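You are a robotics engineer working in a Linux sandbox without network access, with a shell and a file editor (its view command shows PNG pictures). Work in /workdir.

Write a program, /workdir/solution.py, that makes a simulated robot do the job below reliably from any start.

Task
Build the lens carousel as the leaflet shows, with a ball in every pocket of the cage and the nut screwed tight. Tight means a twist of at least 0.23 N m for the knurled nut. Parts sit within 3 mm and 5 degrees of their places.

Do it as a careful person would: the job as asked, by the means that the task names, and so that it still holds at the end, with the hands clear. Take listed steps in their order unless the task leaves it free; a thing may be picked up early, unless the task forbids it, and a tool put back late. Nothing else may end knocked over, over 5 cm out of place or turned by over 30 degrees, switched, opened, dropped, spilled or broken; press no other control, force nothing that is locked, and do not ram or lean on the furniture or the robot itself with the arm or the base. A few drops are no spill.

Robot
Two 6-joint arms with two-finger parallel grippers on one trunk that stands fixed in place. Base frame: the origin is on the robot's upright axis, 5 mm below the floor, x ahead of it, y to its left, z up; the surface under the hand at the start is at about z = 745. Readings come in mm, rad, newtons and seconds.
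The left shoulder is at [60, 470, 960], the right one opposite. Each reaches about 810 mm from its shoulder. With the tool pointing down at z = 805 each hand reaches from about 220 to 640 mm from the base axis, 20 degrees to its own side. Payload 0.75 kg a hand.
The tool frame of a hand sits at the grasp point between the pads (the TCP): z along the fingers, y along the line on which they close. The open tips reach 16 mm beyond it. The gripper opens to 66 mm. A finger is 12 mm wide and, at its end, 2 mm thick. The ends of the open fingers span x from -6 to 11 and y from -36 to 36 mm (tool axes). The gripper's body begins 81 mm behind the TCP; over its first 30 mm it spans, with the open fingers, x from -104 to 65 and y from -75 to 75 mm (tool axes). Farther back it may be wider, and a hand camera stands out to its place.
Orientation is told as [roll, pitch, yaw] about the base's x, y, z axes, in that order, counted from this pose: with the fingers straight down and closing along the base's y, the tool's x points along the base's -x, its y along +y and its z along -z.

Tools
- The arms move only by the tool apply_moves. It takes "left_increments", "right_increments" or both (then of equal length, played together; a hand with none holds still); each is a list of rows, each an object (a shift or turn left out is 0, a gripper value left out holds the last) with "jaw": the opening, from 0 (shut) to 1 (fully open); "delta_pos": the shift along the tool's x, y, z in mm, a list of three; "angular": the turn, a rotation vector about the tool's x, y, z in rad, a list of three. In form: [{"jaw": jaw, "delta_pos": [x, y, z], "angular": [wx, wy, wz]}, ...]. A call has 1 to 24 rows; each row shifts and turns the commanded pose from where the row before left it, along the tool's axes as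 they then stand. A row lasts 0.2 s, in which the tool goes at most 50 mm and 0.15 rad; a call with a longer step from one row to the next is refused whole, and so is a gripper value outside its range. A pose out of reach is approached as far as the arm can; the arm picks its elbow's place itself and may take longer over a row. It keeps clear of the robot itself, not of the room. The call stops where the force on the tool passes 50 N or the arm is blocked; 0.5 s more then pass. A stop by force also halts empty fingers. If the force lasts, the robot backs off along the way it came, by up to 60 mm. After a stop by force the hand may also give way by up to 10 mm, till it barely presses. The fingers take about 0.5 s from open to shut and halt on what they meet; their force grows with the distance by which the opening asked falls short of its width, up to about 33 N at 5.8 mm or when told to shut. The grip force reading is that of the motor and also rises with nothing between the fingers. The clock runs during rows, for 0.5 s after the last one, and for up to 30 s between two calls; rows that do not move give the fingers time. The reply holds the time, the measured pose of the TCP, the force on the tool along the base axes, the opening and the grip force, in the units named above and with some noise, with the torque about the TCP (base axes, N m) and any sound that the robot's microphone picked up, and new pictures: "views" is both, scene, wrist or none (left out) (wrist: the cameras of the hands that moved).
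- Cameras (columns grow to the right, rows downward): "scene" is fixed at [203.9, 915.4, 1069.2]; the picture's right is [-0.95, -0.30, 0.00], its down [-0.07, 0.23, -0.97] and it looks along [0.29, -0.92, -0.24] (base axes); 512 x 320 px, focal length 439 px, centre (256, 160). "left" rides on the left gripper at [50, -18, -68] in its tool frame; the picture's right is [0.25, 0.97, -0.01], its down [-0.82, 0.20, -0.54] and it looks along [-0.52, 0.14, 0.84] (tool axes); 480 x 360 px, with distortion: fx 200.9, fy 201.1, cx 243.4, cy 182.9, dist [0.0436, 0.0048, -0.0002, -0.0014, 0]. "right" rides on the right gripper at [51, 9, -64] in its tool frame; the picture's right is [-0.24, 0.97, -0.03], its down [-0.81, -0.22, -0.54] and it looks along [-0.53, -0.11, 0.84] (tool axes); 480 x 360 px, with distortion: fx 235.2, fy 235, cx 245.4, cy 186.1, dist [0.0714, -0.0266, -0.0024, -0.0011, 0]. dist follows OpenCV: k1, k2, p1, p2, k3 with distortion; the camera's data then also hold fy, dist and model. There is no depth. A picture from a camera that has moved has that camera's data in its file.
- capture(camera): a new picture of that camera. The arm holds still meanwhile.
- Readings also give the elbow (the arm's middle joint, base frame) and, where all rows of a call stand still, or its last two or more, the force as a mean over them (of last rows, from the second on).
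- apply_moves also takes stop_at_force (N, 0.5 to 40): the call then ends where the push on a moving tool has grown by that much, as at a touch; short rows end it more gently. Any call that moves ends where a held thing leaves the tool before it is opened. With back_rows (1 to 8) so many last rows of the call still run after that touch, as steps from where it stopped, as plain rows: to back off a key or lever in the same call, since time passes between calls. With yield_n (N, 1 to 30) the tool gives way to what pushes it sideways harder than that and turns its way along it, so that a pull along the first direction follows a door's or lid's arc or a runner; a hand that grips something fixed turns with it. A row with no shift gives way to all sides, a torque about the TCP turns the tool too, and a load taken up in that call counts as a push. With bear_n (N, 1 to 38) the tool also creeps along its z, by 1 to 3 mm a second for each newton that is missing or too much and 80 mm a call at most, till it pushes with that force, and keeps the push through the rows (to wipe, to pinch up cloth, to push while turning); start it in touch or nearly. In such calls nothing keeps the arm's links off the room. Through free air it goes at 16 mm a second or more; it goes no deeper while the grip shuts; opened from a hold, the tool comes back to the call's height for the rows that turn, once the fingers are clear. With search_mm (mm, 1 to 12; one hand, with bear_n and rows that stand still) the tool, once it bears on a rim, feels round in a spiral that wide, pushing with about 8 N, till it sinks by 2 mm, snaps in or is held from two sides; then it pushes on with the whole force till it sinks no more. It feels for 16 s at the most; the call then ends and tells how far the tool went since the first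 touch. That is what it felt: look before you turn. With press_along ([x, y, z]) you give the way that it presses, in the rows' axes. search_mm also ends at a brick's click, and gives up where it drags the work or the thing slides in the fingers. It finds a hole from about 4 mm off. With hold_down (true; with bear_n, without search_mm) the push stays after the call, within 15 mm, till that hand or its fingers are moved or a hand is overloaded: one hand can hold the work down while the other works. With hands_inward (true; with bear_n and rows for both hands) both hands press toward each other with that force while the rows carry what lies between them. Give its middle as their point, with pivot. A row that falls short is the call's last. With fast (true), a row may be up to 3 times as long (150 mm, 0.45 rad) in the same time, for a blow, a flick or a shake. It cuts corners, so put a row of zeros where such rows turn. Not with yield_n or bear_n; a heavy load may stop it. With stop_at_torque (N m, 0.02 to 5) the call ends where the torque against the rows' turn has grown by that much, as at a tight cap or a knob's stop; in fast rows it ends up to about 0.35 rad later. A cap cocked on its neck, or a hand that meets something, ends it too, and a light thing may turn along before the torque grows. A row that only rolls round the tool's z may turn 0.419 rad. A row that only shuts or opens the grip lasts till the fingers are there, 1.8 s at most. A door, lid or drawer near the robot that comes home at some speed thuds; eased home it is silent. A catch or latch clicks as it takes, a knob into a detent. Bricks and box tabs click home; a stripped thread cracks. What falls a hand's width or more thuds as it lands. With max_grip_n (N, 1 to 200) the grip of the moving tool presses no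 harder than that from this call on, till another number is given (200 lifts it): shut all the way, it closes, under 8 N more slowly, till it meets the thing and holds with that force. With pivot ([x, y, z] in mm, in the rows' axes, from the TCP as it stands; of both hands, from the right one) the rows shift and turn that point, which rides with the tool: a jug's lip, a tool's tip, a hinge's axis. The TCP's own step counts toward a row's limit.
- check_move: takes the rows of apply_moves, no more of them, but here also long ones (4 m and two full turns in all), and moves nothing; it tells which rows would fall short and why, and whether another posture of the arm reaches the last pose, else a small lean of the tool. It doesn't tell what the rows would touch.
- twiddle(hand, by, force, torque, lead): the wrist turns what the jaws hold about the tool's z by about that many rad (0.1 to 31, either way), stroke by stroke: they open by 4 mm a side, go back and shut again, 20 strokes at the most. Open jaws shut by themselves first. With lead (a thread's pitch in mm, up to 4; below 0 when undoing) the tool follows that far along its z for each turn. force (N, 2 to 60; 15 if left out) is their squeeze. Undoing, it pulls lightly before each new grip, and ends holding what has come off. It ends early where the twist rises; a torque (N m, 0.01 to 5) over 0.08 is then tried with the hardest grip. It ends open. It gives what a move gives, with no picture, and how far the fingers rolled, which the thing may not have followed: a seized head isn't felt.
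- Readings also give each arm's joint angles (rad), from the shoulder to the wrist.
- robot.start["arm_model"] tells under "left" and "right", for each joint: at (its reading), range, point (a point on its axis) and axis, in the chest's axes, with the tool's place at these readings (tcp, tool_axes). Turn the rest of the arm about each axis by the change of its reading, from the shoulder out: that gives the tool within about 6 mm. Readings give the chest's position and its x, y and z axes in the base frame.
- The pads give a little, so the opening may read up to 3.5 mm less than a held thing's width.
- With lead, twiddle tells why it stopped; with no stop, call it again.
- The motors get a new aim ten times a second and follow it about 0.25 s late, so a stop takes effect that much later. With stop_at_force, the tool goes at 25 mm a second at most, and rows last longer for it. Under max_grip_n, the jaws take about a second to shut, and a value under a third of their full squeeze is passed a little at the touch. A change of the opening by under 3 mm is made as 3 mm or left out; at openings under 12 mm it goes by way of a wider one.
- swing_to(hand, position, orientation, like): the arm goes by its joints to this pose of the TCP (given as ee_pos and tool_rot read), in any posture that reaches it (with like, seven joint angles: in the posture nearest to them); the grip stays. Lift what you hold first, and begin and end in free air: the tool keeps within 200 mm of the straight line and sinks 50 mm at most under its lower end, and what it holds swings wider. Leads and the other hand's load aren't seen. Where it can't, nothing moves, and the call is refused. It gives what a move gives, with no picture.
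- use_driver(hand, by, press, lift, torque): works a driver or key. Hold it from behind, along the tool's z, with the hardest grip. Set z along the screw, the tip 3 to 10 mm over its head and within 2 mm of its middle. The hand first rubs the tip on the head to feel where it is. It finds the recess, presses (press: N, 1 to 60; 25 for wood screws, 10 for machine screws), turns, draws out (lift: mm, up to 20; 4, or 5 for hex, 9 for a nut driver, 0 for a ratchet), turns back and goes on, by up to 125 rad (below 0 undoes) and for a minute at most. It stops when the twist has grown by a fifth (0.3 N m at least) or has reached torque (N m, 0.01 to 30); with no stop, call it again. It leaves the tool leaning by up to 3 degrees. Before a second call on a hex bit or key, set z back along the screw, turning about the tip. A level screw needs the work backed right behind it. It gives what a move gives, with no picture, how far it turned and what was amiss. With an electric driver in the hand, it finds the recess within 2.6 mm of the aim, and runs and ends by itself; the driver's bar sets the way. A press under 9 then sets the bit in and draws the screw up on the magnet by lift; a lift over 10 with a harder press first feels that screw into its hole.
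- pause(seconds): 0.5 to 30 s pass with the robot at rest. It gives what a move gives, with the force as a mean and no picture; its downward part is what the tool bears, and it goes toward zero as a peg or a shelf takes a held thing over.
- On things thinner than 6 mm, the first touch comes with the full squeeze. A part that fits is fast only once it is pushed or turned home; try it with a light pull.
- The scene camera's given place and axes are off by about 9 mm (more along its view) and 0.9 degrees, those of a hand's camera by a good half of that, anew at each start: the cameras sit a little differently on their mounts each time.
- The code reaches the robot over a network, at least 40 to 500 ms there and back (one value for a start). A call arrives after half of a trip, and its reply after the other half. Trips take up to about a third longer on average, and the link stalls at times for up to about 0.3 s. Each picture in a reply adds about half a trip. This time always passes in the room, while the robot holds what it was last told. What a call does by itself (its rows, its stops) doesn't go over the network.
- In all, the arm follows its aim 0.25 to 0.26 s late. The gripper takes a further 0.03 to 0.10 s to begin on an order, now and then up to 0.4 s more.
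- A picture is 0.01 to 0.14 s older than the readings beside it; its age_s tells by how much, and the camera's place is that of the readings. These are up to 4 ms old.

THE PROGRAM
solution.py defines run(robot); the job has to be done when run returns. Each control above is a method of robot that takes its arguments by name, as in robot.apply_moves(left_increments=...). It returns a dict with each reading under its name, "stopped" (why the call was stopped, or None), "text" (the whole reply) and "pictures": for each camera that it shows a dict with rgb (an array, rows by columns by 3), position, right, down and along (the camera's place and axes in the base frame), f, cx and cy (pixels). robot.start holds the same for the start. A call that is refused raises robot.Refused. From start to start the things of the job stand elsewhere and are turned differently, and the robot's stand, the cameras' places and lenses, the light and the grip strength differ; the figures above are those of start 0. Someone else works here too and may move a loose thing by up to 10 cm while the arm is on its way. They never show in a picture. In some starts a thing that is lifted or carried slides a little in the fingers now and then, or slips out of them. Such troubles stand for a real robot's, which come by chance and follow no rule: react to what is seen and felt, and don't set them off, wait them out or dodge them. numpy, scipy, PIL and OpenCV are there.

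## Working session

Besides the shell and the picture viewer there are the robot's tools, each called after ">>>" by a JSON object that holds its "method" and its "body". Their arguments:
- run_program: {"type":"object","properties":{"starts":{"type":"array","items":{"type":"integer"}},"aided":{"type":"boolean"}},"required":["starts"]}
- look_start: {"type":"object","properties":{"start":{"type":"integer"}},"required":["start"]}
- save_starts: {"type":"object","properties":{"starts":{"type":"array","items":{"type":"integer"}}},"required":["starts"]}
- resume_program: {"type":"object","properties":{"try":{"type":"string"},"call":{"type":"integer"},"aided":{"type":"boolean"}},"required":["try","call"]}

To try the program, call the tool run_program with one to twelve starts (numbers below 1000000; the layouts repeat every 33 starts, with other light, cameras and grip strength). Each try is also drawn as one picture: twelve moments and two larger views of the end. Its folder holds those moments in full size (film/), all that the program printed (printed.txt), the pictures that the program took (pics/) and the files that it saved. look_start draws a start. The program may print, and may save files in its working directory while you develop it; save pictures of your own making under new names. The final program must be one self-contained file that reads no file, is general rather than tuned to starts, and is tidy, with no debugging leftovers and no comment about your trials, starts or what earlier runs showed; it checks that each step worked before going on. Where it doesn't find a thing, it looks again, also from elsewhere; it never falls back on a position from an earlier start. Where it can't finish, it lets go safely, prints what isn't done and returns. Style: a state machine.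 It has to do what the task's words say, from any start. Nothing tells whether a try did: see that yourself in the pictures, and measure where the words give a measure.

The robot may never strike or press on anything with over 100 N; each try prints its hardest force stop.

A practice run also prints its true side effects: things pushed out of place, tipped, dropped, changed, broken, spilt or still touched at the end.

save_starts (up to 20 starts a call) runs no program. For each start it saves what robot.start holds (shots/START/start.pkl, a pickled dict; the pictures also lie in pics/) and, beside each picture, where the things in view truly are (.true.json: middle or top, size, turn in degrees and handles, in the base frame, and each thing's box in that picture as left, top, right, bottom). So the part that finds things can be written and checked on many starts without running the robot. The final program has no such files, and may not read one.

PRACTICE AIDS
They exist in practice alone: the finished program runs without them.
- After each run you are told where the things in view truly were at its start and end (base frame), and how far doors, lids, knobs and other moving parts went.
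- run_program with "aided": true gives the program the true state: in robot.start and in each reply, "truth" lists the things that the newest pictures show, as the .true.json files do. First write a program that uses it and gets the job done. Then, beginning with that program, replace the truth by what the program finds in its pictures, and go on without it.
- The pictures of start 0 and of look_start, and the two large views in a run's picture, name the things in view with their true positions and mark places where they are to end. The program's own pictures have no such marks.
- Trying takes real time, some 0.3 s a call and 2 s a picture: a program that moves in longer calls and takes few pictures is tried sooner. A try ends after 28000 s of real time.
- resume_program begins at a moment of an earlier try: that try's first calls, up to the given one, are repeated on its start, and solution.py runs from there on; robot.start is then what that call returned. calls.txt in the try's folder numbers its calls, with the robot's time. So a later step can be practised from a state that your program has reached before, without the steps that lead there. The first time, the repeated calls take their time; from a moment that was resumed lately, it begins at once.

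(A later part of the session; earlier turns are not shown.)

```bash
cd /workdir && cat src/c_parts.py
```

```text
# ---------------------------------------------------------------- parts

@dataclass(frozen=True)
class Kind:
    """A round part at nominal size."""
    name: str
    tubes: tuple  # coaxial bodies: outer radius, inner radius, bottom, top
    rims: tuple  # circles that show as edges: radius, height; the first two are the plainest
    colours: tuple = ()  # circles of known colour: radius, height, colour

    @property
    def radius(self):
        return self.tubes[0][0]

    @property
    def height(self):
        return self.tubes[-1][3]

    @property
    def wide(self):
        return self.radius > 50


# Lowest and highest brightness (against the picture's median), redness and yellowness.
WOOD = ((-1.2, 0.25, 0.25), (1.2, 1.0, 1.5))
STEEL = ((-1.5, -0.13, -0.2), (1.5, 0.15, 0.22))
WHITE = ((0.0, -0.12, -0.15), (2.0, 0.17, 0.27))
BLACK = ((-2.5, -0.12, -0.17), (-0.35, 0.13, 0.2))
BRASS = ((-1.2, 0.0, 0.85), (1.4, 0.5, 2.5))
BRONZE = ((-1.2, 0.26, 0.38), (1.2, 0.8, 1.2))
MIRRORING_BRONZE = ((-1.2, 0.1, 0.2), (1.2, 0.8, 1.2))

BASE = Kind("base", ((85, 0, 0, 15), (32.7, 0, 15, 22), (4, 0, 22, 83.5)),
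            ((85, 15), (32, 22.2), (85, 0), (32.7, 15), (3.2, 83.5)), ((60, 15, WOOD), (22, 22, STEEL)))
RACE = Kind("race", ((56, 33.5, 0, 6),),
            ((56, 6), (33.5, 6), (56, 0), (33.5, 0)), ((38, 6, STEEL), (52, 6, STEEL)))
BUSH = Kind("bush", ((8, 4.5, 0, 43.5),),
            ((8, 42), (4.5, 43.5), (8, 0)), ((8, 22, MIRRORING_BRONZE), (6.2, 43.5, BRONZE)))
TOPPLED = Kind("toppled bush", BUSH.tubes, ((8, 43.5), (8, 0)), ((8, 22, BRONZE),))
CAGE = Kind("cage", ((58, 8.5, 0, 4.5), (14, 8.5, 4.5, 13)),
            ((58, 4.5), (8.5, 13), (58, 0), (14, 13)), ((27, 4.5, WHITE),))
BALL = Kind("ball", ((8, 0, 2, 14),),
            ((8, 8), (5.7, 12)), ((3.5, 14, STEEL),))
DISC = Kind("disc", ((56, 8.5, 0, 2), (14, 8.5, 2, 11.5)),
            ((56, 2), (8.5, 11.5), (56, 0), (14, 11.5)), ((24, 2, STEEL), (45, 2, STEEL)))
PLATTER = Kind("platter", ((85, 8.5, 0, 11.5), (22.5, 8.5, 11.5, 25.5)),
               ((85, 11.5), (8.5, 25.5), (85, 0), (22, 25.5)), ((55, 11.5, WOOD), (15, 25.5, WOOD)))
WASHER = Kind("washer", ((14, 4.8, 0, 3),),
              ((14, 3), (4.8, 3), (14, 0), (4.8, 0)), ((9.5, 3, BRASS),))
NUT = Kind("nut", ((16, 4, 0, 15.8),),
           ((16, 15.8), (4, 15.8), (16, 0)), ((10, 15.8, BLACK),))
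POCKETS, POCKET_CIRCLE, POCKET_RADIUS = 9, 45.0, 8.7
BALL_FACE = lattice(*[np.linspace(-6, 6, 11)] * 2)


def circle(radius, height):
    """Points round a horizontal circle, and its tangents."""
    angles = np.linspace(0, 2 * np.pi, int(18 + 0.8 * radius), endpoint=False)
    return radius * direction(angles) + height * UP, direction(angles + np.pi / 2)


@lru_cache(maxsize=None)
def skin(kind):
    rings = []
    for outer, inner, bottom, top in kind.tubes:
        rings += [circle(radius, top)[0] for radius in np.arange(outer, inner, -9.0)]
        rings += [circle(outer, height)[0][::2] for height in np.arange(bottom, top - 3, 7.0)]
    return np.vstack(rings)


def ball_outline(eye):
    """A polished ball's silhouette and the horizon that it mirrors."""
    middle = BALL.radius * UP
    sight = (eye - middle) / np.linalg.norm(eye - middle)
    across = np.linalg.svd(sight[None])[2][[1, 2, 0]]
    points, tangents = circle(BALL.radius, 0)
    horizon = sight + points / BALL.radius - 0.08 * UP
    horizon *= BALL.radius / np.linalg.norm(horizon, axis=1, keepdims=True)
    onward = np.roll(horizon, -1, 0) - np.roll(horizon, 1, 0)
    return np.vstack([points @ across, horizon]) + middle, np.vstack([tangents @ across, onward])


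def likeness(tones, colour):
    """1 for tones within the colour's range, falling to 0 outside it."""
    outside = (tones - np.clip(tones, *colour)) / [0.3, 0.1, 0.15]
    return np.exp(-(outside ** 2).sum(-1))


@dataclass(eq=False)
class Part:
    """A part somewhere in the room; its foot is the middle of its underside."""
    kind: Kind
    foot: np.ndarray
    size: float
    axes: np.ndarray = field(default_factory=lambda: np.eye(3))
    score: float = 0.0

    @property
    def tilt(self):
        return np.arccos(np.clip(self.axes[2, 2], -1, 1))

    @property
    def middle(self):
        return self.world(self.kind.height / 2 * UP)

    def world(self, points):
        return self.foot + self.size * points @ self.axes.T

    def local(self, points):
        return (points - self.foot) @ self.axes / self.size

    def changed(self, x):
        """Shifted (mm), turned (hundredths of a rad) and grown (percent)."""
        return replace(self, foot=self.foot + x[:3], axes=turn(x[3:6] / 100) @ self.axes,
                       size=self.size * (1 + x[6] / 100))

    def moved(self, shift):
        return replace(self, foot=self.foot + shift)

    def tipped(self, slant):
        """Leaning by this turn from the upright, with the middle of its top where it is."""
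        axes = turn(slant)
        return replace(self, foot=self.foot + self.size * self.kind.height * (self.axes - axes)[:, 2], axes=axes)

    def surface(self):
        """Points all over the part."""
        return self.world(skin(self.kind))

    def distance(self, points):
        """About how far the points are from the part, its holes counted as solid."""
        points = self.local(points)
        return self.size * np.min([np.max([flat(points) - radius, bottom - points[..., 2], points[..., 2] - top], 0)
                                   for radius, _, bottom, top in self.kind.tubes], 0)

    def pockets(self):
        """Middles of the cage's pockets at its upper face, in its own frame."""
        return POCKET_CIRCLE * direction(np.arange(POCKETS) * 2 * np.pi / POCKETS) + CAGE.tubes[0][3] * UP

    def outline(self, eye):
        """Edge points and their tangents as seen from the eye, in the part's own frame."""
        eye = self.local(eye)
        if self.kind is BALL:
            return ball_outline(eye)
        curves = [circle(*rim) for rim in self.kind.rims]
        for radius, _, bottom, top in self.kind.tubes:
            if top - bottom > 20 and flat(eye) > radius:
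                heights = np.arange(bottom + 2, top - 2, 2.5)[:, None] * UP
                for angle in bearing(eye) + np.array([-1, 1]) * np.arccos(radius / flat(eye)):
                    curves.append((radius * direction(angle) + heights, np.tile(UP, (len(heights), 1))))
        if self.kind is CAGE:
            points, tangents = circle(POCKET_RADIUS, 0)
            curves += [(points[::2] + middle, tangents[::2]) for middle in self.pockets()]
        return tuple(np.vstack(column) for column in zip(*curves))

    def hides(self, points, eye):
        """Which of the points this part covers from the eye."""
        points = self.local(points)
        sight = self.local(eye) - points
        nearest = -(points[:, :2] * sight[:, :2]).sum(1) / (flat(sight) ** 2 + 1e-9)
        covered = np.zeros(len(points), bool)
        for outer, inner, bottom, top in self.kind.tubes:
            enter, leave = np.sort(np.clip([(z - points[:, 2]) / (sight[:, 2] + 1e-9)
                                            for z in (bottom + 0.1, top - 0.1)], 0, 1), 0)
            radii = [flat(points + t[:, None] * sight) for t in (enter, leave, np.clip(nearest, enter, leave))]
            covered |= (leave > enter) & (radii[2] < outer - 0.1) & (np.maximum(*radii[:2]) > inner + 0.1)
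        return covered

    def visible(self, view, others=()):
        """The outline's points that show in a view: own frame, pixels and picture normals."""
        points, tangents = self.outline(view.eye)
        world = self.world(points)
        pixels = view.pixels(world)
        shown = (sample(view.clear, pixels) > 0) & ((world - view.eye) @ view.axes[:, 2] > 20)
        for part in (*others, self):
            if shown.any() and (part is not self or self.kind is not BALL):
                shown &= ~part.hides(world, view.eye)
        normal = normals(pixels, view.pixels(self.world(points + 0.1 * tangents)))
        return points[shown], pixels[shown], normal[shown]


def toppled(middle, heading, size):
    """The bush on its side, with its top toward the heading."""
    foot = middle - size * BUSH.height / 2 * direction(heading)
    return Part(TOPPLED, foot, size, turn(np.pi / 2 * direction(heading + np.pi / 2)))


def edge_agreement(view, pixels, normal, spacing=1.0):
    """Near 1 where the picture has a clear edge across the normal, about 0 on plain or busy ground."""
    along = normal[..., ::-1] * [1, -1]
    across, lengthwise = (((view.tones(pixels + spacing * d) - view.tones(pixels - spacing * d)) ** 2).sum(-1)
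                          for d in (normal, along))
    return (across - lengthwise) / (across + lengthwise + 0.01)


def nearest_edges(view, pixels, normal, reach):
    """The best edge within reach along each normal, and how far to trust it."""
    offsets = np.arange(-reach, reach + 0.01, 0.25)
    normal, along = normal[:, None], (normal[:, ::-1] * [1, -1])[:, None]
    line = pixels[:, None] + normal * offsets[:, None]
    before, after = (np.mean([sample(view.colour, line + side * normal + a * along) for a in (-1, 0, 1)], 0)
                     for side in (-0.7, 0.7))
    rise = np.linalg.norm((after - before) / before.mean(1, keepdims=True) @ TONES.T, axis=2)
    peaks = np.zeros_like(rise)
    peaks[:, 1:-1] = rise[:, 1:-1] * (rise[:, 1:-1] >= np.maximum(rise[:, :-2], rise[:, 2:]))
    best = (peaks * np.exp(-(offsets / reach) ** 2)).argmax(1)
    index = np.arange(len(pixels))
    return line[index, best], np.clip(peaks[index, best] / 0.12, 0, 1) ** 2


def fit(part, views, others=(), shift=5.0, rise=5.0, tilt=0.0, grow=0.0, reaches=(5, 3, 2, 1.5)):
    """Fits a part to the edges in the views; the arguments tell how far off it may be."""
    spin = 0.1 * (part.kind in (CAGE, TOPPLED))
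    spread = np.r_[shift, shift, rise, 100 * np.array([tilt, tilt, spin, grow])] + 1e-3
    x = np.zeros(7)
    for reach in reaches:
        sights = [(view, *part.changed(x).visible(view, others)) for view in views]
        matches = [(view, points, normal, *nearest_edges(view, pixels, normal, reach))
                   for view, points, pixels, normal in sights if len(points) > 5]
        if not matches:
            return replace(part, score=0.0)

        def misses(y):
            trial = part.changed(y)
            return np.concatenate([((view.pixels(trial.world(points)) - edges) * normal).sum(1)
                                   for view, points, normal, edges, _ in matches])

        trust = 0.2 * np.concatenate([match[-1] for match in matches])
        for _ in range(2):
            x = robust_step(misses, x, trust, reach / 3, spread ** -2.0)
    part = part.changed(x)
    agreement = np.concatenate([edge_agreement(view, *part.visible(view, others)[1:]) for view, *_ in matches])
    part.score = agreement.sum() / (len(agreement) + 5)
    return part


def snap(part, views, shifts, others=()):
    """The part moved by that one of the shifts at which its outline agrees best with the views."""
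    total = np.zeros(len(shifts))
    for view in views:
        points, _, normal = part.visible(view, others)
        some = slice(None, None, len(points) // 120 + 1)
        for batch in np.array_split(np.arange(len(shifts)), len(shifts) // 1000 + 1):
            pixels = view.pixels(part.world(points[some]) + shifts[batch, None])
            total[batch] += (edge_agreement(view, pixels, normal[some], 1.5) * sample(view.clear, pixels)).sum(1)
    return part.moved(shifts[(total - 0.01 * np.linalg.norm(shifts, axis=1)).argmax()])


def shifts_within(sideways, upright, step):
    across, up = (step * np.arange(-round(span / step), round(span / step) + 1) for span in (sideways, upright / 1.5))
    return lattice(across, across, 1.5 * up)


def best_views(part, views, count=6):
    """The views that show the most of a part, from near and from above."""
    def merit(view):
        sight = view.eye - part.foot
        return len(part.visible(view)[0]) * sight[2] ** 2 / np.linalg.norm(sight) ** 3

    return sorted(views, key=merit)[-count:]


def colour_match(part, views, others=()):
    """How well the part's least fitting face has its colour, in the better half of the views."""
    matches = []
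    for radius, height, colour in part.kind.colours:
        points, values = part.world(circle(radius, height)[0]), []
        for view in views:
            pixels = view.pixels(points)
            shown = sample(view.clear, pixels) > 0
            for other in (*others, part):
                shown &= ~other.hides(points, view.eye)
            if shown.sum() > 3:
                values.append(likeness(view.tones(pixels[shown]), colour).mean())
        matches.append(np.mean(sorted(values)[len(values) // 2:]) if values else 0.0)
    return min(matches)


def ball_faces(ball, views, others):
    """The brightness over the ball's face in each view that shows all of it, and that camera's acuity."""
    for view in views:
        sight = (view.eye - ball.foot) / np.linalg.norm(view.eye - ball.foot)
        points = ball.world(7 * UP) + ball.size * BALL_FACE @ np.linalg.svd(sight[None])[2][1:]
        pixels = view.pixels(points)
        hidden = any(other.hides(points + 8 * sight, view.eye).any() for other in others)
        if sample(view.clear, pixels).all() and not hidden:
            yield view.tones(pixels)[:, 0], view.camera.acuity


def sparkle(ball, views, others, unseen):
    """The fine contrast where a ball would be, about 1 for a ball; the last argument stands in if it is hidden."""
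    return np.mean([np.median(abs(cv2.Laplacian(face.reshape(11, 11), -1).ravel()[flat(BALL_FACE) < 4.4])) / acuity
                    for face, acuity in ball_faces(ball, views, others)] or unseen)


def glint(ball, views, others):
    """1 where a ball's highlight shows, 0 on dull things such as the empty cups that the balls come in."""
    faces = [face[flat(BALL_FACE) < 6] for face, _ in ball_faces(ball, views, others)]
    return np.interp(np.mean([face.max() - np.percentile(face, 75) for face in faces] or 0.16), [0.1, 0.22], [0, 1])


def face_match(part, views):
    """Tells the cage from the race and the disc, which are as wide: 1 if pockets show on the cage alone, else 0."""
    if part.kind not in (RACE, CAGE, DISC):
        return 1.0
    ring, ripples = part.world(circle(POCKET_CIRCLE, part.kind.tubes[0][3])[0]), []
    for view in views:
        pixels = view.pixels(ring)
        shown = sample(view.clear, pixels) > 0
        ripples += list(abs(np.diff(view.tones(pixels)[:, 0], 2))[shown[2:] & shown[:-2]])
    pocketed = np.interp(np.percentile(ripples or 0, 65), [0.09, 0.15], [0, 1])
    return pocketed if part.kind is CAGE else 1 - pocketed


def chamfer(bush, views):
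    """How much the brightness changes just short of a toppled bush's top; its foot has no chamfer to cause that."""
    ring, changes = circle(BUSH.radius, 0)[0], []
    for view in views:
        pixels = view.pixels(bush.world(np.array([ring + 38.6 * UP, ring + 41.4 * UP])))
        shown = sample(view.clear, pixels).all(0) & (ring @ direction(bearing(bush.local(view.eye))) > 3)
        changes += list(np.ptp(view.tones(pixels)[..., 0], axis=0)[shown])
    return np.mean(changes or 0.1)


def turned_to_pockets(cage, views):
    """The cage turned about its axis so that its pockets lie on those in the views."""
    def agreement(trial):
        return sum(edge_agreement(view, *trial.visible(view)[1:], spacing=2.0).sum() for view in views)

    steps = np.linspace(-np.pi / POCKETS, np.pi / POCKETS, 20, endpoint=False)
    return max((replace(cage, axes=cage.axes @ turn(angle * UP)) for angle in steps), key=agreement)


class TopView:
    """Several views blended on horizontal planes; what lies in a plane shows sharply in it."""

    def __init__(self, views, low, high, cell):
        self.views, self.low, self.cell = views, np.array(low[:2], float), cell
        self.coarse = np.ceil((np.array(high[:2]) - self.low) / (8 * cell)).astype(int)
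        self.planes = {}

    def place(self, index, z):
        return at_height(self.low + self.cell * np.array(index), z)

    def pixels(self, points):
        return ((points[..., :2] - self.low) / self.cell)[..., ::-1]

    def plane(self, z):
        """Tones, edge directions (as doubled angles) and coverage at about this height."""
        z = 4 * round(z / 4)
        if z not in self.planes:
            grid = lattice(*(start + self.cell * (8 * np.arange(n) + 3.5) for start, n in zip(self.low, self.coarse)),
                           [z]).reshape(*self.coarse, 3)
            total, cover = 1e-9, 1e-9
            for view in self.views:
                sight = view.eye - grid
                steep = (sight[..., 2] / np.linalg.norm(sight, axis=2)) ** 8 * (200 / sight[..., 2]) ** 2
                maps = cv2.resize(np.dstack([view.pixels(grid), steep]).astype(np.float32), None, fx=8, fy=8)
                soft = cv2.blur(view.clear.astype(np.float32), (31, 31), borderType=cv2.BORDER_CONSTANT)
                image = np.dstack([view.colour / view.level, np.clip(2 * soft - 1, 0, 1) * view.clear])
                values = sample(image, maps[..., :2])
                weight = values[..., 3:] * maps[..., 2:]
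                total, cover = total + weight * values[..., :3], cover + weight
            tones = np.log(total / cover) @ TONES.T
            seen = cv2.erode((cover[..., 0] > 0.003).astype(np.uint8), np.ones((3, 3)))
            gx, gy = (cv2.Sobel(tones, -1, *order, scale=0.25) for order in ((0, 1), (1, 0)))
            xx, yy, xy = (gx * gx).sum(2), (gy * gy).sum(2), (gx * gy).sum(2)
            self.planes[z] = tones, np.array([xx - yy, 2 * xy]) * (seen / (xx + yy + 0.005)), seen
        return self.planes[z]

    def ring(self, radius):
        """A ring's weights, and the directions that edges along it have."""
        steps = self.cell * np.arange(-int(radius / self.cell) - 2, int(radius / self.cell) + 3)
        offsets = steps[:, None] + 1j * steps
        weights = np.exp(-((abs(offsets) - radius) / self.cell) ** 2)
        doubled = 2 * np.angle(offsets)
        return weights / weights.sum(), np.array([np.cos(doubled), np.sin(doubled)])

    def response(self, kind, z, size):
        """How much each spot looks like the part, standing at height z."""
        shape = 0
        for radius, height in kind.rims[:2]:
            weights, directions = self.ring(radius * size)
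            for channel, along in zip(self.plane(z + height * size)[1], directions):
                shape = shape + cv2.filter2D(channel, -1, weights * along) / 2
        radius, height, colour = kind.colours[-1]
        tones, _, seen = self.plane(z + height * size)
        return shape * (0.2 + cv2.filter2D(likeness(tones, colour) * seen, -1, self.ring(radius * size)[0]))

    def candidates(self, kind, levels, sizes, count):
        """The likeliest places for a part, the best first."""
        options = lattice(levels, sizes)
        best, choice = 0.0, 0
        for index, option in enumerate(options):
            response = self.response(kind, *option)
            best, choice = np.maximum(best, response), np.where(response > best, index, choice)
        window = np.ones((2 * int(min(kind.radius, 30) / self.cell) + 1,) * 2)
        peaks = np.argwhere((best == cv2.dilate(best, window)) & (best > 0.08))
        parts = []
        for i, j in sorted(peaks, key=lambda peak: -best[tuple(peak)])[:count]:
            z, size = options[choice[i, j]]
            parts.append(Part(kind, self.place((i, j), z), size, score=best[i, j]))
        return parts


def match(guess, views, others, sideways, upright, tilt=0.0, grow=0.0):
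    """Fits a part near a guess and scores it by its edges and its colour."""
    part = snap(guess, views, shifts_within(sideways, upright, 1.5), others)
    if part.kind is CAGE:
        part = turned_to_pockets(part, views)
    part = fit(part, views, others, rise=upright / 2, tilt=tilt, grow=grow,
               reaches=(8, 5, 3, 2, 1.5) if part.kind.wide else (5, 3, 2, 1.5) if tilt else (3, 2, 1.5))
    colour = colour_match(part, views, others)
    if part.kind is BALL:
        polish = min(1, sparkle(part, views[-3:], others, 1.0) / 0.8) * glint(part, views[-3:], others)
        part.score *= colour ** 2 * polish
    else:
        part.score *= np.sqrt(colour) * face_match(part, views)
    return part


def confirm(guess, views, others=(), sideways=6.0, upright=6.0, grow=0.0):
    """The best match near a guess; a toppled bush may point either way, and the nut may lean on a board's edge."""
    views, kind = best_views(guess, views), guess.kind
    if kind is TOPPLED:
        bush = match(guess, views, others, sideways, upright, 0.03)
        reverse = replace(bush, foot=bush.world(kind.height * UP), axes=bush.axes * [1, -1, -1])
        return max(bush, reverse, key=lambda part: chamfer(part, views))
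    if kind is not NUT:
        return match(guess, views, others, sideways, upright, 0.1 * (kind.wide and kind is not BASE), grow)
    level = match(guess.tipped(np.zeros(3)), views, others, sideways, upright)
    slants = lattice([0.28, 0.55], np.arange(8) * np.pi / 4) if 0.2 < level.score < 0.72 else []
    leaning = [match(level.tipped(tilt * direction(angle)), views, others, 4.5, 4.5, 0.1) for tilt, angle in slants]
    return max([level] + [part for part in leaning if part.tilt > 0.12 and part.score > level.score + 0.06],
               key=lambda part: part.score)


def seen_twice(ball, views, others):
    """Whether two views show the ball's outline, so that its distance is known."""
    sights = [(view, *ball.visible(view, others)[1:]) for view in views]
    return sum(edge_agreement(*sight).sum() > 11 for sight in sights if len(sight[1])) > 1


def pin_down(guess, views, others):
    """The best match in close views; a ball's distance is easily misjudged, so it is also sought nearer and farther."""
    part = confirm(guess, views, others, 7.5, 6)
    if part.kind is not BALL:
        return part
    sights = [view.eye - part.foot for view in views]
    balls = [confirm(part.moved(rise * sight / sight[2]), views, others, 3, 4.5)
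             for sight in sights for rise in range(-18, 19, 9)]
    return max([part] + balls, key=lambda ball: ball.score * (1.0 if seen_twice(ball, views, others) else 0.7))


def plausible(part, strictness=1.0):
    return part.score > strictness * (0.26 if part.kind is BALL else 0.48)


def surest(parts, strictness=1.0):
    """The best of the plausible parts, as a list of one or none."""
    return sorted((part for part in parts if plausible(part, strictness)), key=lambda part: -part.score)[:1]
```

```bash
cd /workdir && cat src/a_arm.py
```

```text
"""Builds the lens carousel: race, bush, cage, nine balls, thrust disc, platter, washer and nut.

All lengths are in mm and all angles in rad. A hand's pose is that of the point between its
fingertips, corrected for the joint errors that the cameras reveal.
"""
from dataclasses import dataclass, field, replace
from functools import lru_cache

import cv2
import numpy as np
from scipy.spatial import cKDTree
from scipy.spatial.transform import Rotation

UP = np.array([0.0, 0.0, 1.0])
FINGERS_DOWN = np.diag([-1.0, 1.0, -1.0])
TIP = np.array([2.0, 0.0, 16.0])
FULL_OPENING = 66.0
WRIST_NEAREST, WRIST_REACH, WRIST_ROLL = 175.0, 594.0, 2.92
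PLATFORM_FRONT, PLATFORM_TOP = 189.0, 846.0  # of what the arms stand on, with a margin
JOINTS = [0, 1, 3, 4, 5, 6]
SIDEWAYS_ONLY = np.array([0.4, 0.4, 0, 0, 0, 0])
JOINT_STIFFNESS = np.array([120.0, 240.0, 240.0, 60.0, 100.0, 8.0])
JOINT_MARGINS = np.array([0.04, 0.01, 0.04, 0.04, 0.04, 0.04])
JOINT_PLAY = np.array([0.002, 0.013, 0.007, 0.003, 0.005, 0.005])


class Trouble(Exception):
    """A step did not work out; the state machine decides what to try next."""


# ---------------------------------------------------------------- geometry

def turn(vector):
    return cv2.Rodrigues(np.asarray(vector, float))[0]


def turn_vector(rotation):
    return Rotation.from_matrix(rotation).as_rotvec()


def attitude(heading, lean=0.0):
    """Fingers down, facing the heading, with the tips swung forward by the lean."""
    return turn([0, 0, heading]) @ turn([0, -lean, 0]) @ FINGERS_DOWN


def direction(angle):
    return np.stack([np.cos(angle), np.sin(angle), np.zeros_like(angle)], -1)


def bearing(vector):
    return np.arctan2(vector[1], vector[0])


def flat(vector):
    """Horizontal length."""
    return np.hypot(vector[..., 0], vector[..., 1])


def at_height(point, z):
    return np.array([point[0], point[1], z], float)


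def wrap(angle, period=2 * np.pi):
    return (angle + period / 2) % period - period / 2


def lattice(*axes):
    return np.stack(np.meshgrid(*axes, indexing="ij"), -1).reshape(-1, len(axes))


def robust_step(residuals, x, weight, width, stiffness, rest=0.0):
    """One Gauss-Newton step under a Cauchy loss, with springs that pull x toward rest."""
    r = residuals(x)
    jacobian = np.array([(residuals(x + d) - r) / 0.01 for d in 0.01 * np.eye(len(x))]).T
    w = weight / (width ** 2 + r ** 2)
    normal = jacobian.T @ (jacobian * w[:, None]) + np.diag(stiffness)
    return x - np.linalg.solve(normal, jacobian.T @ (w * r) + stiffness * (x - rest))


# ---------------------------------------------------------------- arms

# Points on the open fingers, the gripper's body, the camera and the handle, in the tool frame.
HULL = np.vstack([*np.linspace(lattice([-2, 8], [-30, 30], [16]), lattice([-33, 26], [-56, 56], [-44]), 7),
                  lattice([-36, 40], np.linspace(-75, 75, 5), [-76, -104, -134]),
                  lattice([46], [-20, 20], [-60]), lattice([62], [-25, 25], [-80]),
                  lattice([-83, -133], [-45, 0, 45], [-96, -134])])


class Arm:
    """One arm: its kinematics, its readings, and moves that make up for its soft joints."""

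    def __init__(self, robot, side):
        self.robot, self.side = robot, side
        self.sign = 1 if side == "left" else -1
        model, chest = robot.start["arm_model"][side], np.array(robot.start["chest position"])
        self.home = np.array(model["at"])[JOINTS]
        self.limits = np.array(model["range"])[JOINTS]
        self.points = np.array(model["point"])[JOINTS] + chest
        self.axes = np.array(model["axis"])[JOINTS]
        self.axes /= np.linalg.norm(self.axes, axis=1, keepdims=True)
        self.home_tcp = np.array(model["tcp"]) + chest
        self.home_axes = turn(turn_vector(np.array(model["tool_axes"]).T))
        self.shoulder = self.points[1]
        self.lengths = np.linalg.norm(np.diff(self.points[[1, 2, 4]], axis=0), axis=1)
        self.tip_to_wrist = (self.points[4] - self.home_tcp) @ self.home_axes - TIP
        self.handedness = np.sign(self.axes[5] @ self.home_axes[:, 2])
        self.error = np.zeros(9)  # joint offsets in hundredths of a rad, then the stand's shift
        self.trim = np.zeros(6)  # what the command must exceed the goal by: shift, then turn
        self.flank = np.zeros(6)  # the side of its play that each joint was last driven to
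        self.bend = np.zeros(6)  # how far the joints are sent on in order to press
        self.read(robot.start)
        self.command = self.chain(self.q)[:2]
        self.goal = self.pose()

    def chain(self, q):
        """TCP position, tool axes and Jacobian at the given joint angles."""
        rotation, shift, points, axes = np.eye(3), np.zeros(3), [], []
        for point, axis, angle in zip(self.points, self.axes, q - self.home):
            points.append(rotation @ point + shift)
            axes.append(rotation @ axis)
            step = turn(axis * angle)
            shift = shift + rotation @ (point - step @ point)
            rotation = rotation @ step
        tcp = rotation @ self.home_tcp + shift
        jacobian = np.vstack([np.cross(axes, tcp - np.array(points)).T, np.array(axes).T])
        return tcp, rotation @ self.home_axes, jacobian

    def pose(self, q=None):
        tcp, axes, _ = self.chain((self.q if q is None else q) + self.error[:6] / 100)
        return tcp + self.error[6:] + axes @ TIP, axes

    @property
    def tip(self):
        return self.pose()[0]

    def wrist(self, tip, axes):
        """Where the wrist is for this pose, counted from the shoulder."""
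        return tip - self.error[6:] + axes @ self.tip_to_wrist - self.shoulder

    def arm_angles(self, wrist):
        """Swing, shoulder and elbow angles for a place of the wrist, up to constants."""
        (upper, fore), span = self.lengths, np.linalg.norm(wrist)
        lift = np.arcsin(wrist[2] / span) + np.arccos((upper ** 2 + span ** 2 - fore ** 2) / (2 * upper * span))
        bend = np.arccos((span ** 2 - upper ** 2 - fore ** 2) / (2 * upper * fore))
        return np.array([bearing(wrist) * self.axes[0, 2], -lift, bend])

    def solve(self, tip, axes):
        """Joint readings at which the hand has this pose, or None if it is out of reach."""
        wrist = self.wrist(tip, axes)
        if np.linalg.norm(wrist) > self.lengths.sum() - 2:
            return None
        q = self.home.copy()
        q[:3] += wrap(self.arm_angles(wrist) - self.arm_angles(self.points[4] - self.shoulder))
        frame = np.array([self.axes[3], self.axes[4], np.cross(self.axes[3], self.axes[4])])
        rest = self.home_axes @ self.chain(q)[1].T @ axes @ self.home_axes.T @ turn(self.axes[4] * self.home[4])
        q[3:] = wrap(Rotation.from_matrix(frame @ rest @ frame.T).as_euler("XYX") + self.home[3:] * [1, 0, 1])
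        q -= self.error[:6] / 100
        q[5] = np.clip(q[5], -WRIST_ROLL, WRIST_ROLL)
        inside = (q > self.limits[:, 0] + JOINT_MARGINS) & (q < self.limits[:, 1] - JOINT_MARGINS)
        return q if inside.all() and q[4] > 0.1 else None

    def crowding(self, q):
        """How far the hand intrudes on the robot's platform or on the foot of its own arm."""
        tcp, axes, _ = self.chain(q)
        points = tcp + HULL @ axes.T
        foot = np.interp(points[:, 2] - PLATFORM_TOP, [-10, 50], [136, 110]) - flat(points - self.shoulder)
        return (PLATFORM_FRONT - points[points[:, 2] < PLATFORM_TOP, 0]).max(initial=foot.max())

    def reaches(self, tip, axes):
        """Whether the pose is well within reach, clear of the robot and away from the wrist's singularity."""
        wrist = self.wrist(tip, axes)
        if np.linalg.norm(wrist) > WRIST_REACH or flat(wrist) < WRIST_NEAREST:
            return False
        q = self.solve(tip, axes)
        return (q is not None and q[1] < self.limits[1, 1] - 0.04 and abs(q[3]) < 2.2 and q[4] > 0.3
                and abs(q[5]) < 2.7 and self.crowding(q) < -2)

    def within_reach(self, tip, axes):
        """The pose, shifted if it is too far out or too near the robot."""
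        for _ in range(5):
            wrist = self.wrist(tip, axes)
            radius = np.clip(flat(wrist), WRIST_NEAREST, np.sqrt(WRIST_REACH ** 2 - wrist[2] ** 2))
            tip = tip + (radius - flat(wrist)) * direction(bearing(wrist))
            q = self.solve(tip, axes)
            if q is None or self.crowding(q) < 0:
                break
            tip = tip + [self.crowding(q) + 3, 0, 0]
        return tip, axes

    def read(self, reply):
        """Takes over a reply; the finer TCP reading refines the rounded joint angles."""
        self.reply = reply
        q = np.array(self.reading("joint angles"))[JOINTS]
        tcp, axes, jacobian = self.chain(q)
        measured = Rotation.from_euler("xyz", self.reading("tool_rot")).as_matrix() @ FINGERS_DOWN
        weight = np.repeat([10.0, 2000.0], 3)
        jacobian = jacobian * weight[:, None]
        gap = weight * np.r_[self.reading("ee_pos") - tcp, turn_vector(measured @ axes.T)]
        self.q = q + np.linalg.solve(jacobian.T @ jacobian + 4e6 * np.eye(6), jacobian.T @ gap)
        self.opening = self.reading("grip_width")

    def reading(self, name):
        return self.reply[f"{self.side}_{name}"]

    def play(self, rows, **options):
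        """Sends rows; if they are cut short, it notes where the commanded pose has got to and gives up."""
        for first in range(0, len(rows), 24):
            self.read(self.robot.apply_moves(**{f"{self.side}_increments": rows[first:first + 24]}, **options))
            short = [key for key in self.reply if key.startswith(f"{self.side} hand ")]
            if self.reply["stopped"]:
                log('   stop', self.side, self.reply["stopped"])  #D
                self.command, self.goal, self.bend = self.chain(self.q)[:2], self.pose(), np.zeros(6)
                raise Trouble(self.reply["stopped"])
            if short and "angular" in rows[first]:
                self.command, self.goal = self.command_for(self.q + self.bend), self.pose()
                raise Trouble(short[0])

    def command_for(self, q):
        """The pose to command so that the joints come to rest at these angles."""
        tcp, axes, _ = self.chain(q + self.flank * JOINT_PLAY)
        return tcp + self.trim[:3], turn(self.trim[3:]) @ axes

    def rows_to(self, tcp, axes):
        """Rows that take the commanded pose to the given one."""
        origin, origin_axes = self.command
        swing = turn_vector(origin_axes.T @ axes)
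        count = int(max(np.linalg.norm(tcp - origin) / 49, np.linalg.norm(swing) / 0.145)) + 1
        rows = []
        for t in np.arange(1, count + 1) / count:
            here, now = self.command
            self.command = origin + (tcp - origin) * t, origin_axes @ turn(swing * t)
            rows.append({"delta_pos": (now.T @ (self.command[0] - here)).tolist(),
                         "angular": turn_vector(now.T @ self.command[1]).tolist()})
        return rows

    def path(self, first, end, step):
        """Joint angles on the way from the given ones to a pose, or None if there is no way.

        The wrist circles the shoulder and the fingertips change their height evenly.
        """
        last = self.solve(*end)
        if first is None or last is None:
            return None
        start = self.pose(first)
        origin, target = (np.array([bearing(self.wrist(*pose)), flat(self.wrist(*pose)), pose[0][2]])
                          for pose in (start, end))
        count = int(max(np.linalg.norm(end[0] - start[0]) / step, abs(last - first).max() / 0.12)) + 1
        path = []
        for t in np.arange(1, count + 1) / count:
            axes = self.pose(first + (last - first) * t)[1]
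            swing, radius, height = origin + (target - origin) * t
            path.append(self.solve(at_height(radius * direction(swing) - self.wrist(np.zeros(3), axes), height), axes))
        return None if any(q is None for q in path) else path

    def move(self, tip, axes=None, step=35.0, learn=0.7, press=0.0, slack=24.0):
        """Goes to a pose and learns from where the hand came to rest; it gives up if that is off by the slack.

        With press, the joints are sent on by as much as a purely upward force would bend them back,
        which lets a free hand sink by that many mm and makes a blocked one push straight down.
        """
        tip, axes = np.array(tip, float), self.goal[1] if axes is None else axes
        path = self.path(self.q, (tip, axes), step)
        if path is None:
            raise Trouble(f"the {self.side} hand cannot get there")
        self.goal, before, rows = (tip, axes), self.q + self.bend, []
        for q in path:
            levers = self.chain(q)[2][2]
            self.bend = -press * (levers / JOINT_STIFFNESS) / (levers ** 2 / JOINT_STIFFNESS).sum()
            self.flank = np.clip(self.flank + (q + self.bend - before) / 0.001, -1, 1)
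            before = q + self.bend
            rows += self.rows_to(*self.command_for(before))
        self.play(rows)
        here, now = self.pose()
        log('   mv', self.side[0], tip, 'e', here - tip, 'trim', self.trim[:3], 'F', self.reading('force'), self.opening, *([f'press {press}'] if press else []))  #D
        if np.linalg.norm(tip - here) > slack + press:
            self.relax()
            raise Trouble(f"the {self.side} hand is held up")
        self.trim += learn * np.r_[np.clip(tip - here, -8, 8), turn_vector(axes @ now.T)]

    def relax(self):
        """Stops pushing against whatever the hand touches."""
        self.bend, self.flank = np.zeros(6), np.zeros(6)
        self.move(*self.pose(), slack=np.inf)

    def settle(self, tip, sideways=1.5, upright=2.0, tries=4):
        """Repeats a move until the fingertips rest within the tolerances."""
        for _ in range(tries):
            miss = self.tip - tip
            if flat(miss) < sideways and abs(miss[2]) < upright:
                break
            self.move(tip, step=12, learn=0.35, slack=14)

    def descend(self, tip):
        """Goes down to a place without bearing on what is in the way; returns by how much it stays above."""
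        self.move(tip, step=10, learn=SIDEWAYS_ONLY)
        for _ in range(2):
            miss = self.tip - tip
            if (flat(miss) > 1.8 or abs(miss[2]) > 1.3) and self.reading("force")[2] < 22:
                self.move(self.goal[0] - np.clip(miss[2], -1.5, 2) * UP, learn=SIDEWAYS_ONLY)
        short = self.tip[2] - tip[2]
        if self.tip[2] > self.goal[0][2] + 4:
            self.move(tip + (short + 0.5) * UP, learn=0)
        return short

    def roll(self, angle, step=0.41, **options):
        """Turns the last joint alone; a positive angle screws in."""
        count = int(abs(angle) / step) + 1
        self.command = self.command[0], self.command[1] @ turn(angle * UP)
        self.goal = self.goal[0], self.goal[1] @ turn(angle * UP)
        self.play([{"angular": [0, 0, angle / count]}] * count, **options)

    def roll_back(self):
        self.roll(0.07 - WRIST_ROLL - self.handedness * self.q[5])

    def note_roll(self):
        """Once it has moved freely after a stop on torque, the wrist shows how far it has been sent."""
        angle = turn_vector(self.command[1].T @ self.chain(self.q)[1])[2]
        log('  note_roll', 100 * angle)  #D
        self.command = self.command[0], self.command[1] @ turn(angle * UP)

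    def set_jaw(self, opening):
        if abs(opening - self.opening) > 1.5:
            self.play([{"jaw": float(np.clip(opening / FULL_OPENING, 0, 1))}])

    def feel(self, name, count):
        """The upward part of the force or torque, as a mean over several readings."""
        values = []
        for _ in range(count):
            self.play([{}])
            values.append(self.reading(name)[2])
        return np.mean(values)
```

```bash
cd /workdir && ls runs/045_start182/ && sed -n 205,256p runs/045_start182/calls.txt | cut -c1-260; cat runs/045_start182/printed.txt | head -20; ls runs/045_start182/pics | tr '\n' ' ' | cut -c1-2500
```

```text
calls.txt
film
film.png
pics
printed.txt
solution.py
205 312.9 s apply_moves
206 314.0 s apply_moves
207 315.7 s apply_moves
208 316.9 s apply_moves
209 318.4 s apply_moves
210 319.3 s apply_moves
211 320.5 s apply_moves
212 321.3 s apply_moves
213 323.8 s apply_moves
214 324.7 s apply_moves
215 325.9 s apply_moves
216 326.7 s apply_moves
217 328.3 s apply_moves
218 329.2 s apply_moves
219 330.5 s apply_moves
220 331.4 s apply_moves
221 333.3 s apply_moves
222 335.5 s apply_moves
223 336.4 s apply_moves
224 337.3 s apply_moves
225 338.3 s apply_moves
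226 339.4 s apply_moves
227 340.9 s apply_moves
228 341.8 s apply_moves
229 343.4 s apply_moves
230 348.5 s apply_moves
231 349.6 s apply_moves
232 350.5 s apply_moves
233 351.9 s apply_moves
234 352.7 s apply_moves
235 353.6 s apply_moves
236 354.5 s apply_moves
237 355.3 s apply_moves
238 356.2 s apply_moves
239 357.1 s apply_moves
240 358.1 s apply_moves
241 359.2 s apply_moves
242 360.8 s apply_moves
243 362.1 s apply_moves
244 363.6 s apply_moves
245 364.5 s apply_moves
246 365.6 s apply_moves
247 366.5 s apply_moves
248 368.4 s apply_moves
249 369.3 s apply_moves
250 370.5 s apply_moves
251 371.4 s apply_moves
252 374.0 s apply_moves
253 374.9 s apply_moves
254 376.3 s apply_moves
255 377.1 s apply_moves
256 380.3 s apply_moves
Not done: the ball is not in place; the disc is not in place; the platter is not in place; the washer is not in place; the nut is not in place; the nut is not tight
000_left.json 000_left.png 000_right.json 000_right.png 000_scene.json 000_scene.png 003_right.json 003_right.png 006_right.json 006_right.png 008_right.json 008_right.png 011_right.json 011_right.png 014_right.json 014_right.png 016_right.json 016_right.png 019_right.json 019_right.png 021_right.json 021_right.png 024_right.json 024_right.png 026_left.json 026_left.png 029_left.json 029_left.png 031_left.json 031_left.png 034_left.json 034_left.png 036_left.json 036_left.png 039_left.json 039_left.png 041_left.json 041_left.png 044_left.json 044_left.png 046_left.json 046_left.png 050_left.json 050_left.png 052_left.json 052_left.png 056_right.json 056_right.png 059_right.json 059_right.png 061_right.json 061_right.png 064_right.json 064_right.png 075_right.json 075_right.png 079_right.json 079_right.png 099_right.json 099_right.png 1001_left.json 1001_left.png 1005_left.json 1005_left.png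 1007_left.json 1007_left.png 1011_left.json 1011_left.png 1013_left.json 1013_left.png 1015_left.json 1015_left.png 1017_left.json 1017_left.png 1019_left.json 1019_left.png 101_right.json 101_right.png 1021_left.json 1021_left.png 1023_left.json 1023_left.png 1025_left.json 1025_left.png 1029_left.json 1029_left.png 1031_left.json 1031_left.png 1035_left.json 1035_left.png 1037_left.json 1037_left.png 1039_left.json 1039_left.png 1043_left.json 1043_left.png 1045_left.json 1045_left.png 1047_left.json 1047_left.png 1050_left.json 1050_left.png 1052_left.json 1052_left.png 1054_left.json 1054_left.png 1056_left.json 1056_left.png 1058_left.json 1058_left.png 105_left.json 105_left.png 1060_left.json 1060_left.png 1063_right.json 1063_right.png 1065_right.json 1065_right.png 1067_right.json 1067_right.png 1070_right.json 1070_right.png 1073_left.json 1073_left.png 1075_left.json 1075_left.png 1077_left.json 1077_left.png 1079_left.json 1079_left.png 107_left.json 107_left.png 1082_right.json 1082_right.png 1084_right.json 1084_right.png 1087_left.json 1087_left.png 1089_left.json 1089_left.png 1093_right.json 1093_right.png 1097_right.json 1097_right.png 1100_left.json 1100_left.png 1102_left.json 1102_left.png 1105_right.json 1105_right.png 1107_right.json 1107_right.png 1111_left.json 1111_left.png 1113_left.json 1113_left.png 1116_right.json 1116_right.png 1120_right.json 1120_right.png 1123_left.json 1123_left.png 1125_left.json 1125_left.png 1128_right.json 1128_right.png 1130_right.json 1130_right.png 1132_right.json 1132_right.png 1134_right.json 1134_right.png 11
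```

```bash
cd /workdir && sed -n 545,582p runs/045_start180/calls.txt | cut -c1-260; cat runs/045_start180/printed.txt | head; ls dev | tr '\n' ' '; ls src
```

```text
545 851.8 s apply_moves
546 855.8 s apply_moves
547 859.2 s apply_moves
548 860.3 s apply_moves
549 861.7 s apply_moves
550 862.7 s apply_moves
551 866.6 s apply_moves
552 870.1 s apply_moves
553 871.1 s apply_moves
554 872.3 s apply_moves
555 873.4 s apply_moves
556 877.2 s apply_moves
557 880.7 s apply_moves
558 881.6 s apply_moves
559 883.0 s apply_moves
560 884.0 s apply_moves
561 887.9 s apply_moves
562 891.3 s apply_moves
563 892.4 s apply_moves
564 893.8 s apply_moves
565 894.8 s apply_moves
566 898.7 s apply_moves
567 902.1 s apply_moves
568 903.2 s apply_moves
569 904.6 s apply_moves
570 905.6 s apply_moves
571 908.5 s apply_moves
572 909.5 s apply_moves
573 910.9 s apply_moves
574 911.9 s apply_moves
575 913.7 s apply_moves
576 914.8 s apply_moves
577 916.2 s apply_moves
578 917.3 s apply_moves
579 919.5 s apply_moves
580 920.5 s apply_moves
581 922.0 s apply_moves
582 923.0 s apply_moves
Not done: the washer is not in place; the nut is not in place; the nut is not tight
arm0.py ba.py base0.py build.py cages.py cages2.py dump.py dump1.py dump2.py dumprace.py ed.py fing.py grab.py head.py kin.py lg.py lint.py mont.py off.py replay.py seq.py slips.py sum.py t_c3.py t_mottle.py t_mottle2.py t_neg.py t_prop.py tb.sh tr.py v0.py watch.sh a_arm.py
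b_cam.py
c_parts.py
d_scene.py
e_hand.py
f_job.py
x_body.py
x_drop.py
x_drop2.py
x_k.py
x_survey.py
```

```bash
cd /workdir && cat dev/replay.py | head -40; cat > src/x_probe.py <<'EOF'
def run(robot):
    s = robot.start
    for k in s:
        if k not in ('pictures', 'text', 'arm_model', 'truth'):
            print(k, s[k])
    for cam in ('left', 'right', 'scene'):
        r = robot.capture(camera=cam)
        for t in r.get('truth', []):
            print(cam, {k: v for k, v in t.items() if k not in ('box', 'boxes')} if isinstance(t, dict) else t)
EOF
cp src/x_probe.py solution.py; ls runs/045_start182/pics | grep -E '^(1[89][0-9]|2[0-6][0-9])_.*png' | tr '\n' ' '
```

```text
# replay(run, patch): runs that try's own solution.py against its recorded replies; patch(G) may hook its globals
import pickle,os,io,contextlib
class End(BaseException): pass
def replay(run,patch,upto=None):
    L=pickle.load(open(f'/workdir/runs/{run}/log.pkl','rb'));src=open(f'/workdir/runs/{run}/solution.py').read().replace("open('log.txt', 'w')","open('/dev/null','w')")
    G={'__name__':'__main__'};exec(compile(src,run,'exec'),G);patch(G)
    class R:
        start=L[0][2];Refused=type('Refused',(Exception,),{});i=0
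        def __getattr__(s,n):
            def f(**k):
                R.i+=1
                if R.i>=(upto or len(L)): raise End
                if L[R.i][0]=='refused': raise R.Refused()
                if L[R.i][0]!=n or set(L[R.i][1])!=set(k): print('diverged at',R.i);raise End
                return L[R.i][2]
            return f
    try:
        with contextlib.redirect_stdout(io.StringIO()) if not G.get('LOUD') else contextlib.nullcontext(): G['_run'](G['_Spy'](R()))
    except End: pass
    return G,R.i
185_right.png 188_right.png 189_left.png 208_right.png 211_right.png 214_left.png 216_left.png 219_left.png 221_left.png 228_left.png 233_left.png 242_left.png 244_left.png 247_left.png 249_left.png 251_left.png 253_left.png 262_left.png 266_left.png 
```

>>> {"method": "resume_program", "body": {"try": "045_start182", "call": 227, "aided": true}}

```text
start 182: the program ran to its end; ended at 342 s after 3 calls; force stops 0; side effects: table ball2 is still touched; picture: runs/046_start182/film.png
truly, at the start (base frame, mm): spindle base middle [398.0, 46.0, 778.0], turned -74.0 degrees; grooved race middle [465.0, -137.0, 757.0], turned -88.0 degrees; bronze bush middle [293.0, -321.0, 767.0], turned -16.0 degrees; ball cage middle [468.0, -274.0, 752.0], turned 49.0 degrees; steel ball middle [239.0, 444.0, 754.0], turned -146.0 degrees; steel ball middle [383.0, 453.0, 754.0], turned 164.0 degrees; steel ball middle [277.0, 341.0, 754.0], turned -96.0 degrees; steel ball middle [256.0, 302.0, 758.0], turned -91.0 degrees; steel ball middle [258.0, 212.0, 754.0], turned -115.0 degrees; steel ball middle [483.0, 198.0, 754.0], turned 8.0 degrees; steel ball middle [402.0, 153.0, 745.0], turned 48.0 degrees; steel ball middle [388.0,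 210.0, 754.0], turned 134.0 degrees; steel ball middle [492.0, 309.0, 754.0], turned 6.0 degrees; thrust disc middle [339.0, -136.0, 752.0], turned 111.0 degrees; acacia platter middle [388.0, 349.0, 758.0], turned 60.0 degrees; brass washer middle [363.0, -306.0, 754.0], turned -85.0 degrees
truly, at the end (base frame, mm): spindle base middle [395.0, 59.0, 778.0], turned -74.0 degrees; grooved race middle [395.0, 59.0, 757.0], turned -106.0 degrees; bronze bush middle [395.0, 59.0, 781.0], turned -10.0 degrees; ball cage middle [395.0, 59.0, 766.0], turned 85.0 degrees; steel ball middle [778.0, 419.0, 745.0], turned 79.0 degrees; steel ball middle [289.0, 337.0, 786.0], turned -42.0 degrees; steel ball middle [430.0, 34.0, 765.0], turned -136.0 degrees; steel ball middle [532.0, 195.0, 745.0], turned 14.0 degrees; steel ball middle [547.0, -72.0, 745.0], turned -149.0 degrees; thrust disc middle [342.0, -138.0, 752.0], turned 110.0 degrees; acacia platter middle [387.0, 349.0, 758.0], turned 59.0 degrees; brass washer middle [364.0, -308.0, 754.0], turned -86.0 degrees; knurled nut middle [283.0, -267.0, 754.0], turned -75.0 degrees; platter board middle [363.0, 328.0, 746.0], turned -92.0 degrees; bearing board middle [406.0, -208.0, 749.0], turned -92.0 degrees
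t {'name': 'brass washer', 'centre': [364.0, -308.0, 754.0], 'size': [27.0, 27.0, 3.0], 'yaw': -86.0, 'tilt': 0, 'foot_top_z': [753.0, 756.0]}
right {'name': 'knurled nut', 'centre': [283.0, -267.0, 754.0], 'size': [31.0, 29.0, 15.0], 'yaw': -75.0, 'tilt': 0, 'foot_top_z': [746.0, 762.0]}
scene {'name': 'spindle base', 'centre': [395.0, 59.0, 778.0], 'size': [164.0, 164.0, 81.0], 'yaw': -74.0, 'tilt': 0, 'foot_top_z': [737.0, 818.0]}
scene {'name': 'grooved race', 'centre': [395.0, 59.0, 757.0], 'size': [108.0, 107.0, 6.0], 'yaw': -106.0, 'tilt': 0, 'foot_top_z': [754.0, 760.0]}
scene {'name': 'bronze bush', 'centre': [395.0, 59.0, 781.0], 'size': [15.0, 15.0, 42.0], 'yaw': -10.0, 'tilt': 0, 'foot_top_z': [760.0, 802.0]}
scene {'name': 'ball cage', 'centre': [395.0, 59.0, 766.0], 'size': [110.0, 112.0, 13.0], 'yaw': 85.0, 'tilt': 0, 'foot_top_z': [760.0, 772.0]}
scene {'name': 'steel ball', 'centre': [778.0, 419.0, 745.0], 'size': [15.0, 15.0, 15.0], 'yaw': 79.0, 'tilt': 112, 'foot_top_z': [733.0, 757.0]}
scene {'name': 'steel ball', 'centre': [289.0, 337.0, 786.0], 'size': [15.0, 15.0, 15.0], 'yaw': -42.0, 'tilt': 125, 'foot_top_z': [774.0, 798.0]}
scene {'name': 'steel ball', 'centre': [430.0, 34.0, 765.0], 'size': [15.0, 15.0, 15.0], 'yaw': -136.0, 'tilt': 41, 'foot_top_z': [754.0, 777.0]}
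scene {'name': 'steel ball', 'centre': [532.0, 195.0, 745.0], 'size': [15.0, 15.0, 15.0], 'yaw': 14.0, 'tilt': 20, 'foot_top_z': [734.0, 756.0]}
scene {'name': 'steel ball', 'centre': [547.0, -72.0, 745.0], 'size': [15.0, 15.0, 15.0], 'yaw': -149.0, 'tilt': 56, 'foot_top_z': [732.0, 759.0]}
scene {'name': 'thrust disc', 'centre': [342.0, -138.0, 752.0], 'size': [108.0, 108.0, 11.0], 'yaw': 110.0, 'tilt': 0, 'foot_top_z': [746.0, 757.0]}
scene {'name': 'acacia platter', 'centre': [387.0, 349.0, 758.0], 'size': [164.0, 164.0, 25.0], 'yaw': 59.0, 'tilt': 0, 'foot_top_z': [746.0, 771.0]}
scene {'name': 'brass washer', 'centre': [364.0, -308.0, 754.0], 'size': [27.0, 27.0, 3.0], 'yaw': -86.0, 'tilt': 0, 'foot_top_z': [753.0, 756.0]}
scene {'name': 'knurled nut', 'centre': [283.0, -267.0, 754.0], 'size': [31.0, 29.0, 15.0], 'yaw': -75.0, 'tilt': 0, 'foot_top_z': [746.0, 762.0]}
scene {'name': 'platter board', 'centre': [363.0, 328.0, 746.0], 'size': [261.0, 261.0, 16.0], 'yaw': -92.0, 'tilt': 0, 'foot_top_z': [737.0, 754.0]}
scene {'name': 'bearing board', 'centre': [406.0, -208.0, 749.0], 'size': [271.0, 261.0, 22.0], 'yaw': -92.0, 'tilt': 0, 'foot_top_z': [737.0, 760.0]}
```

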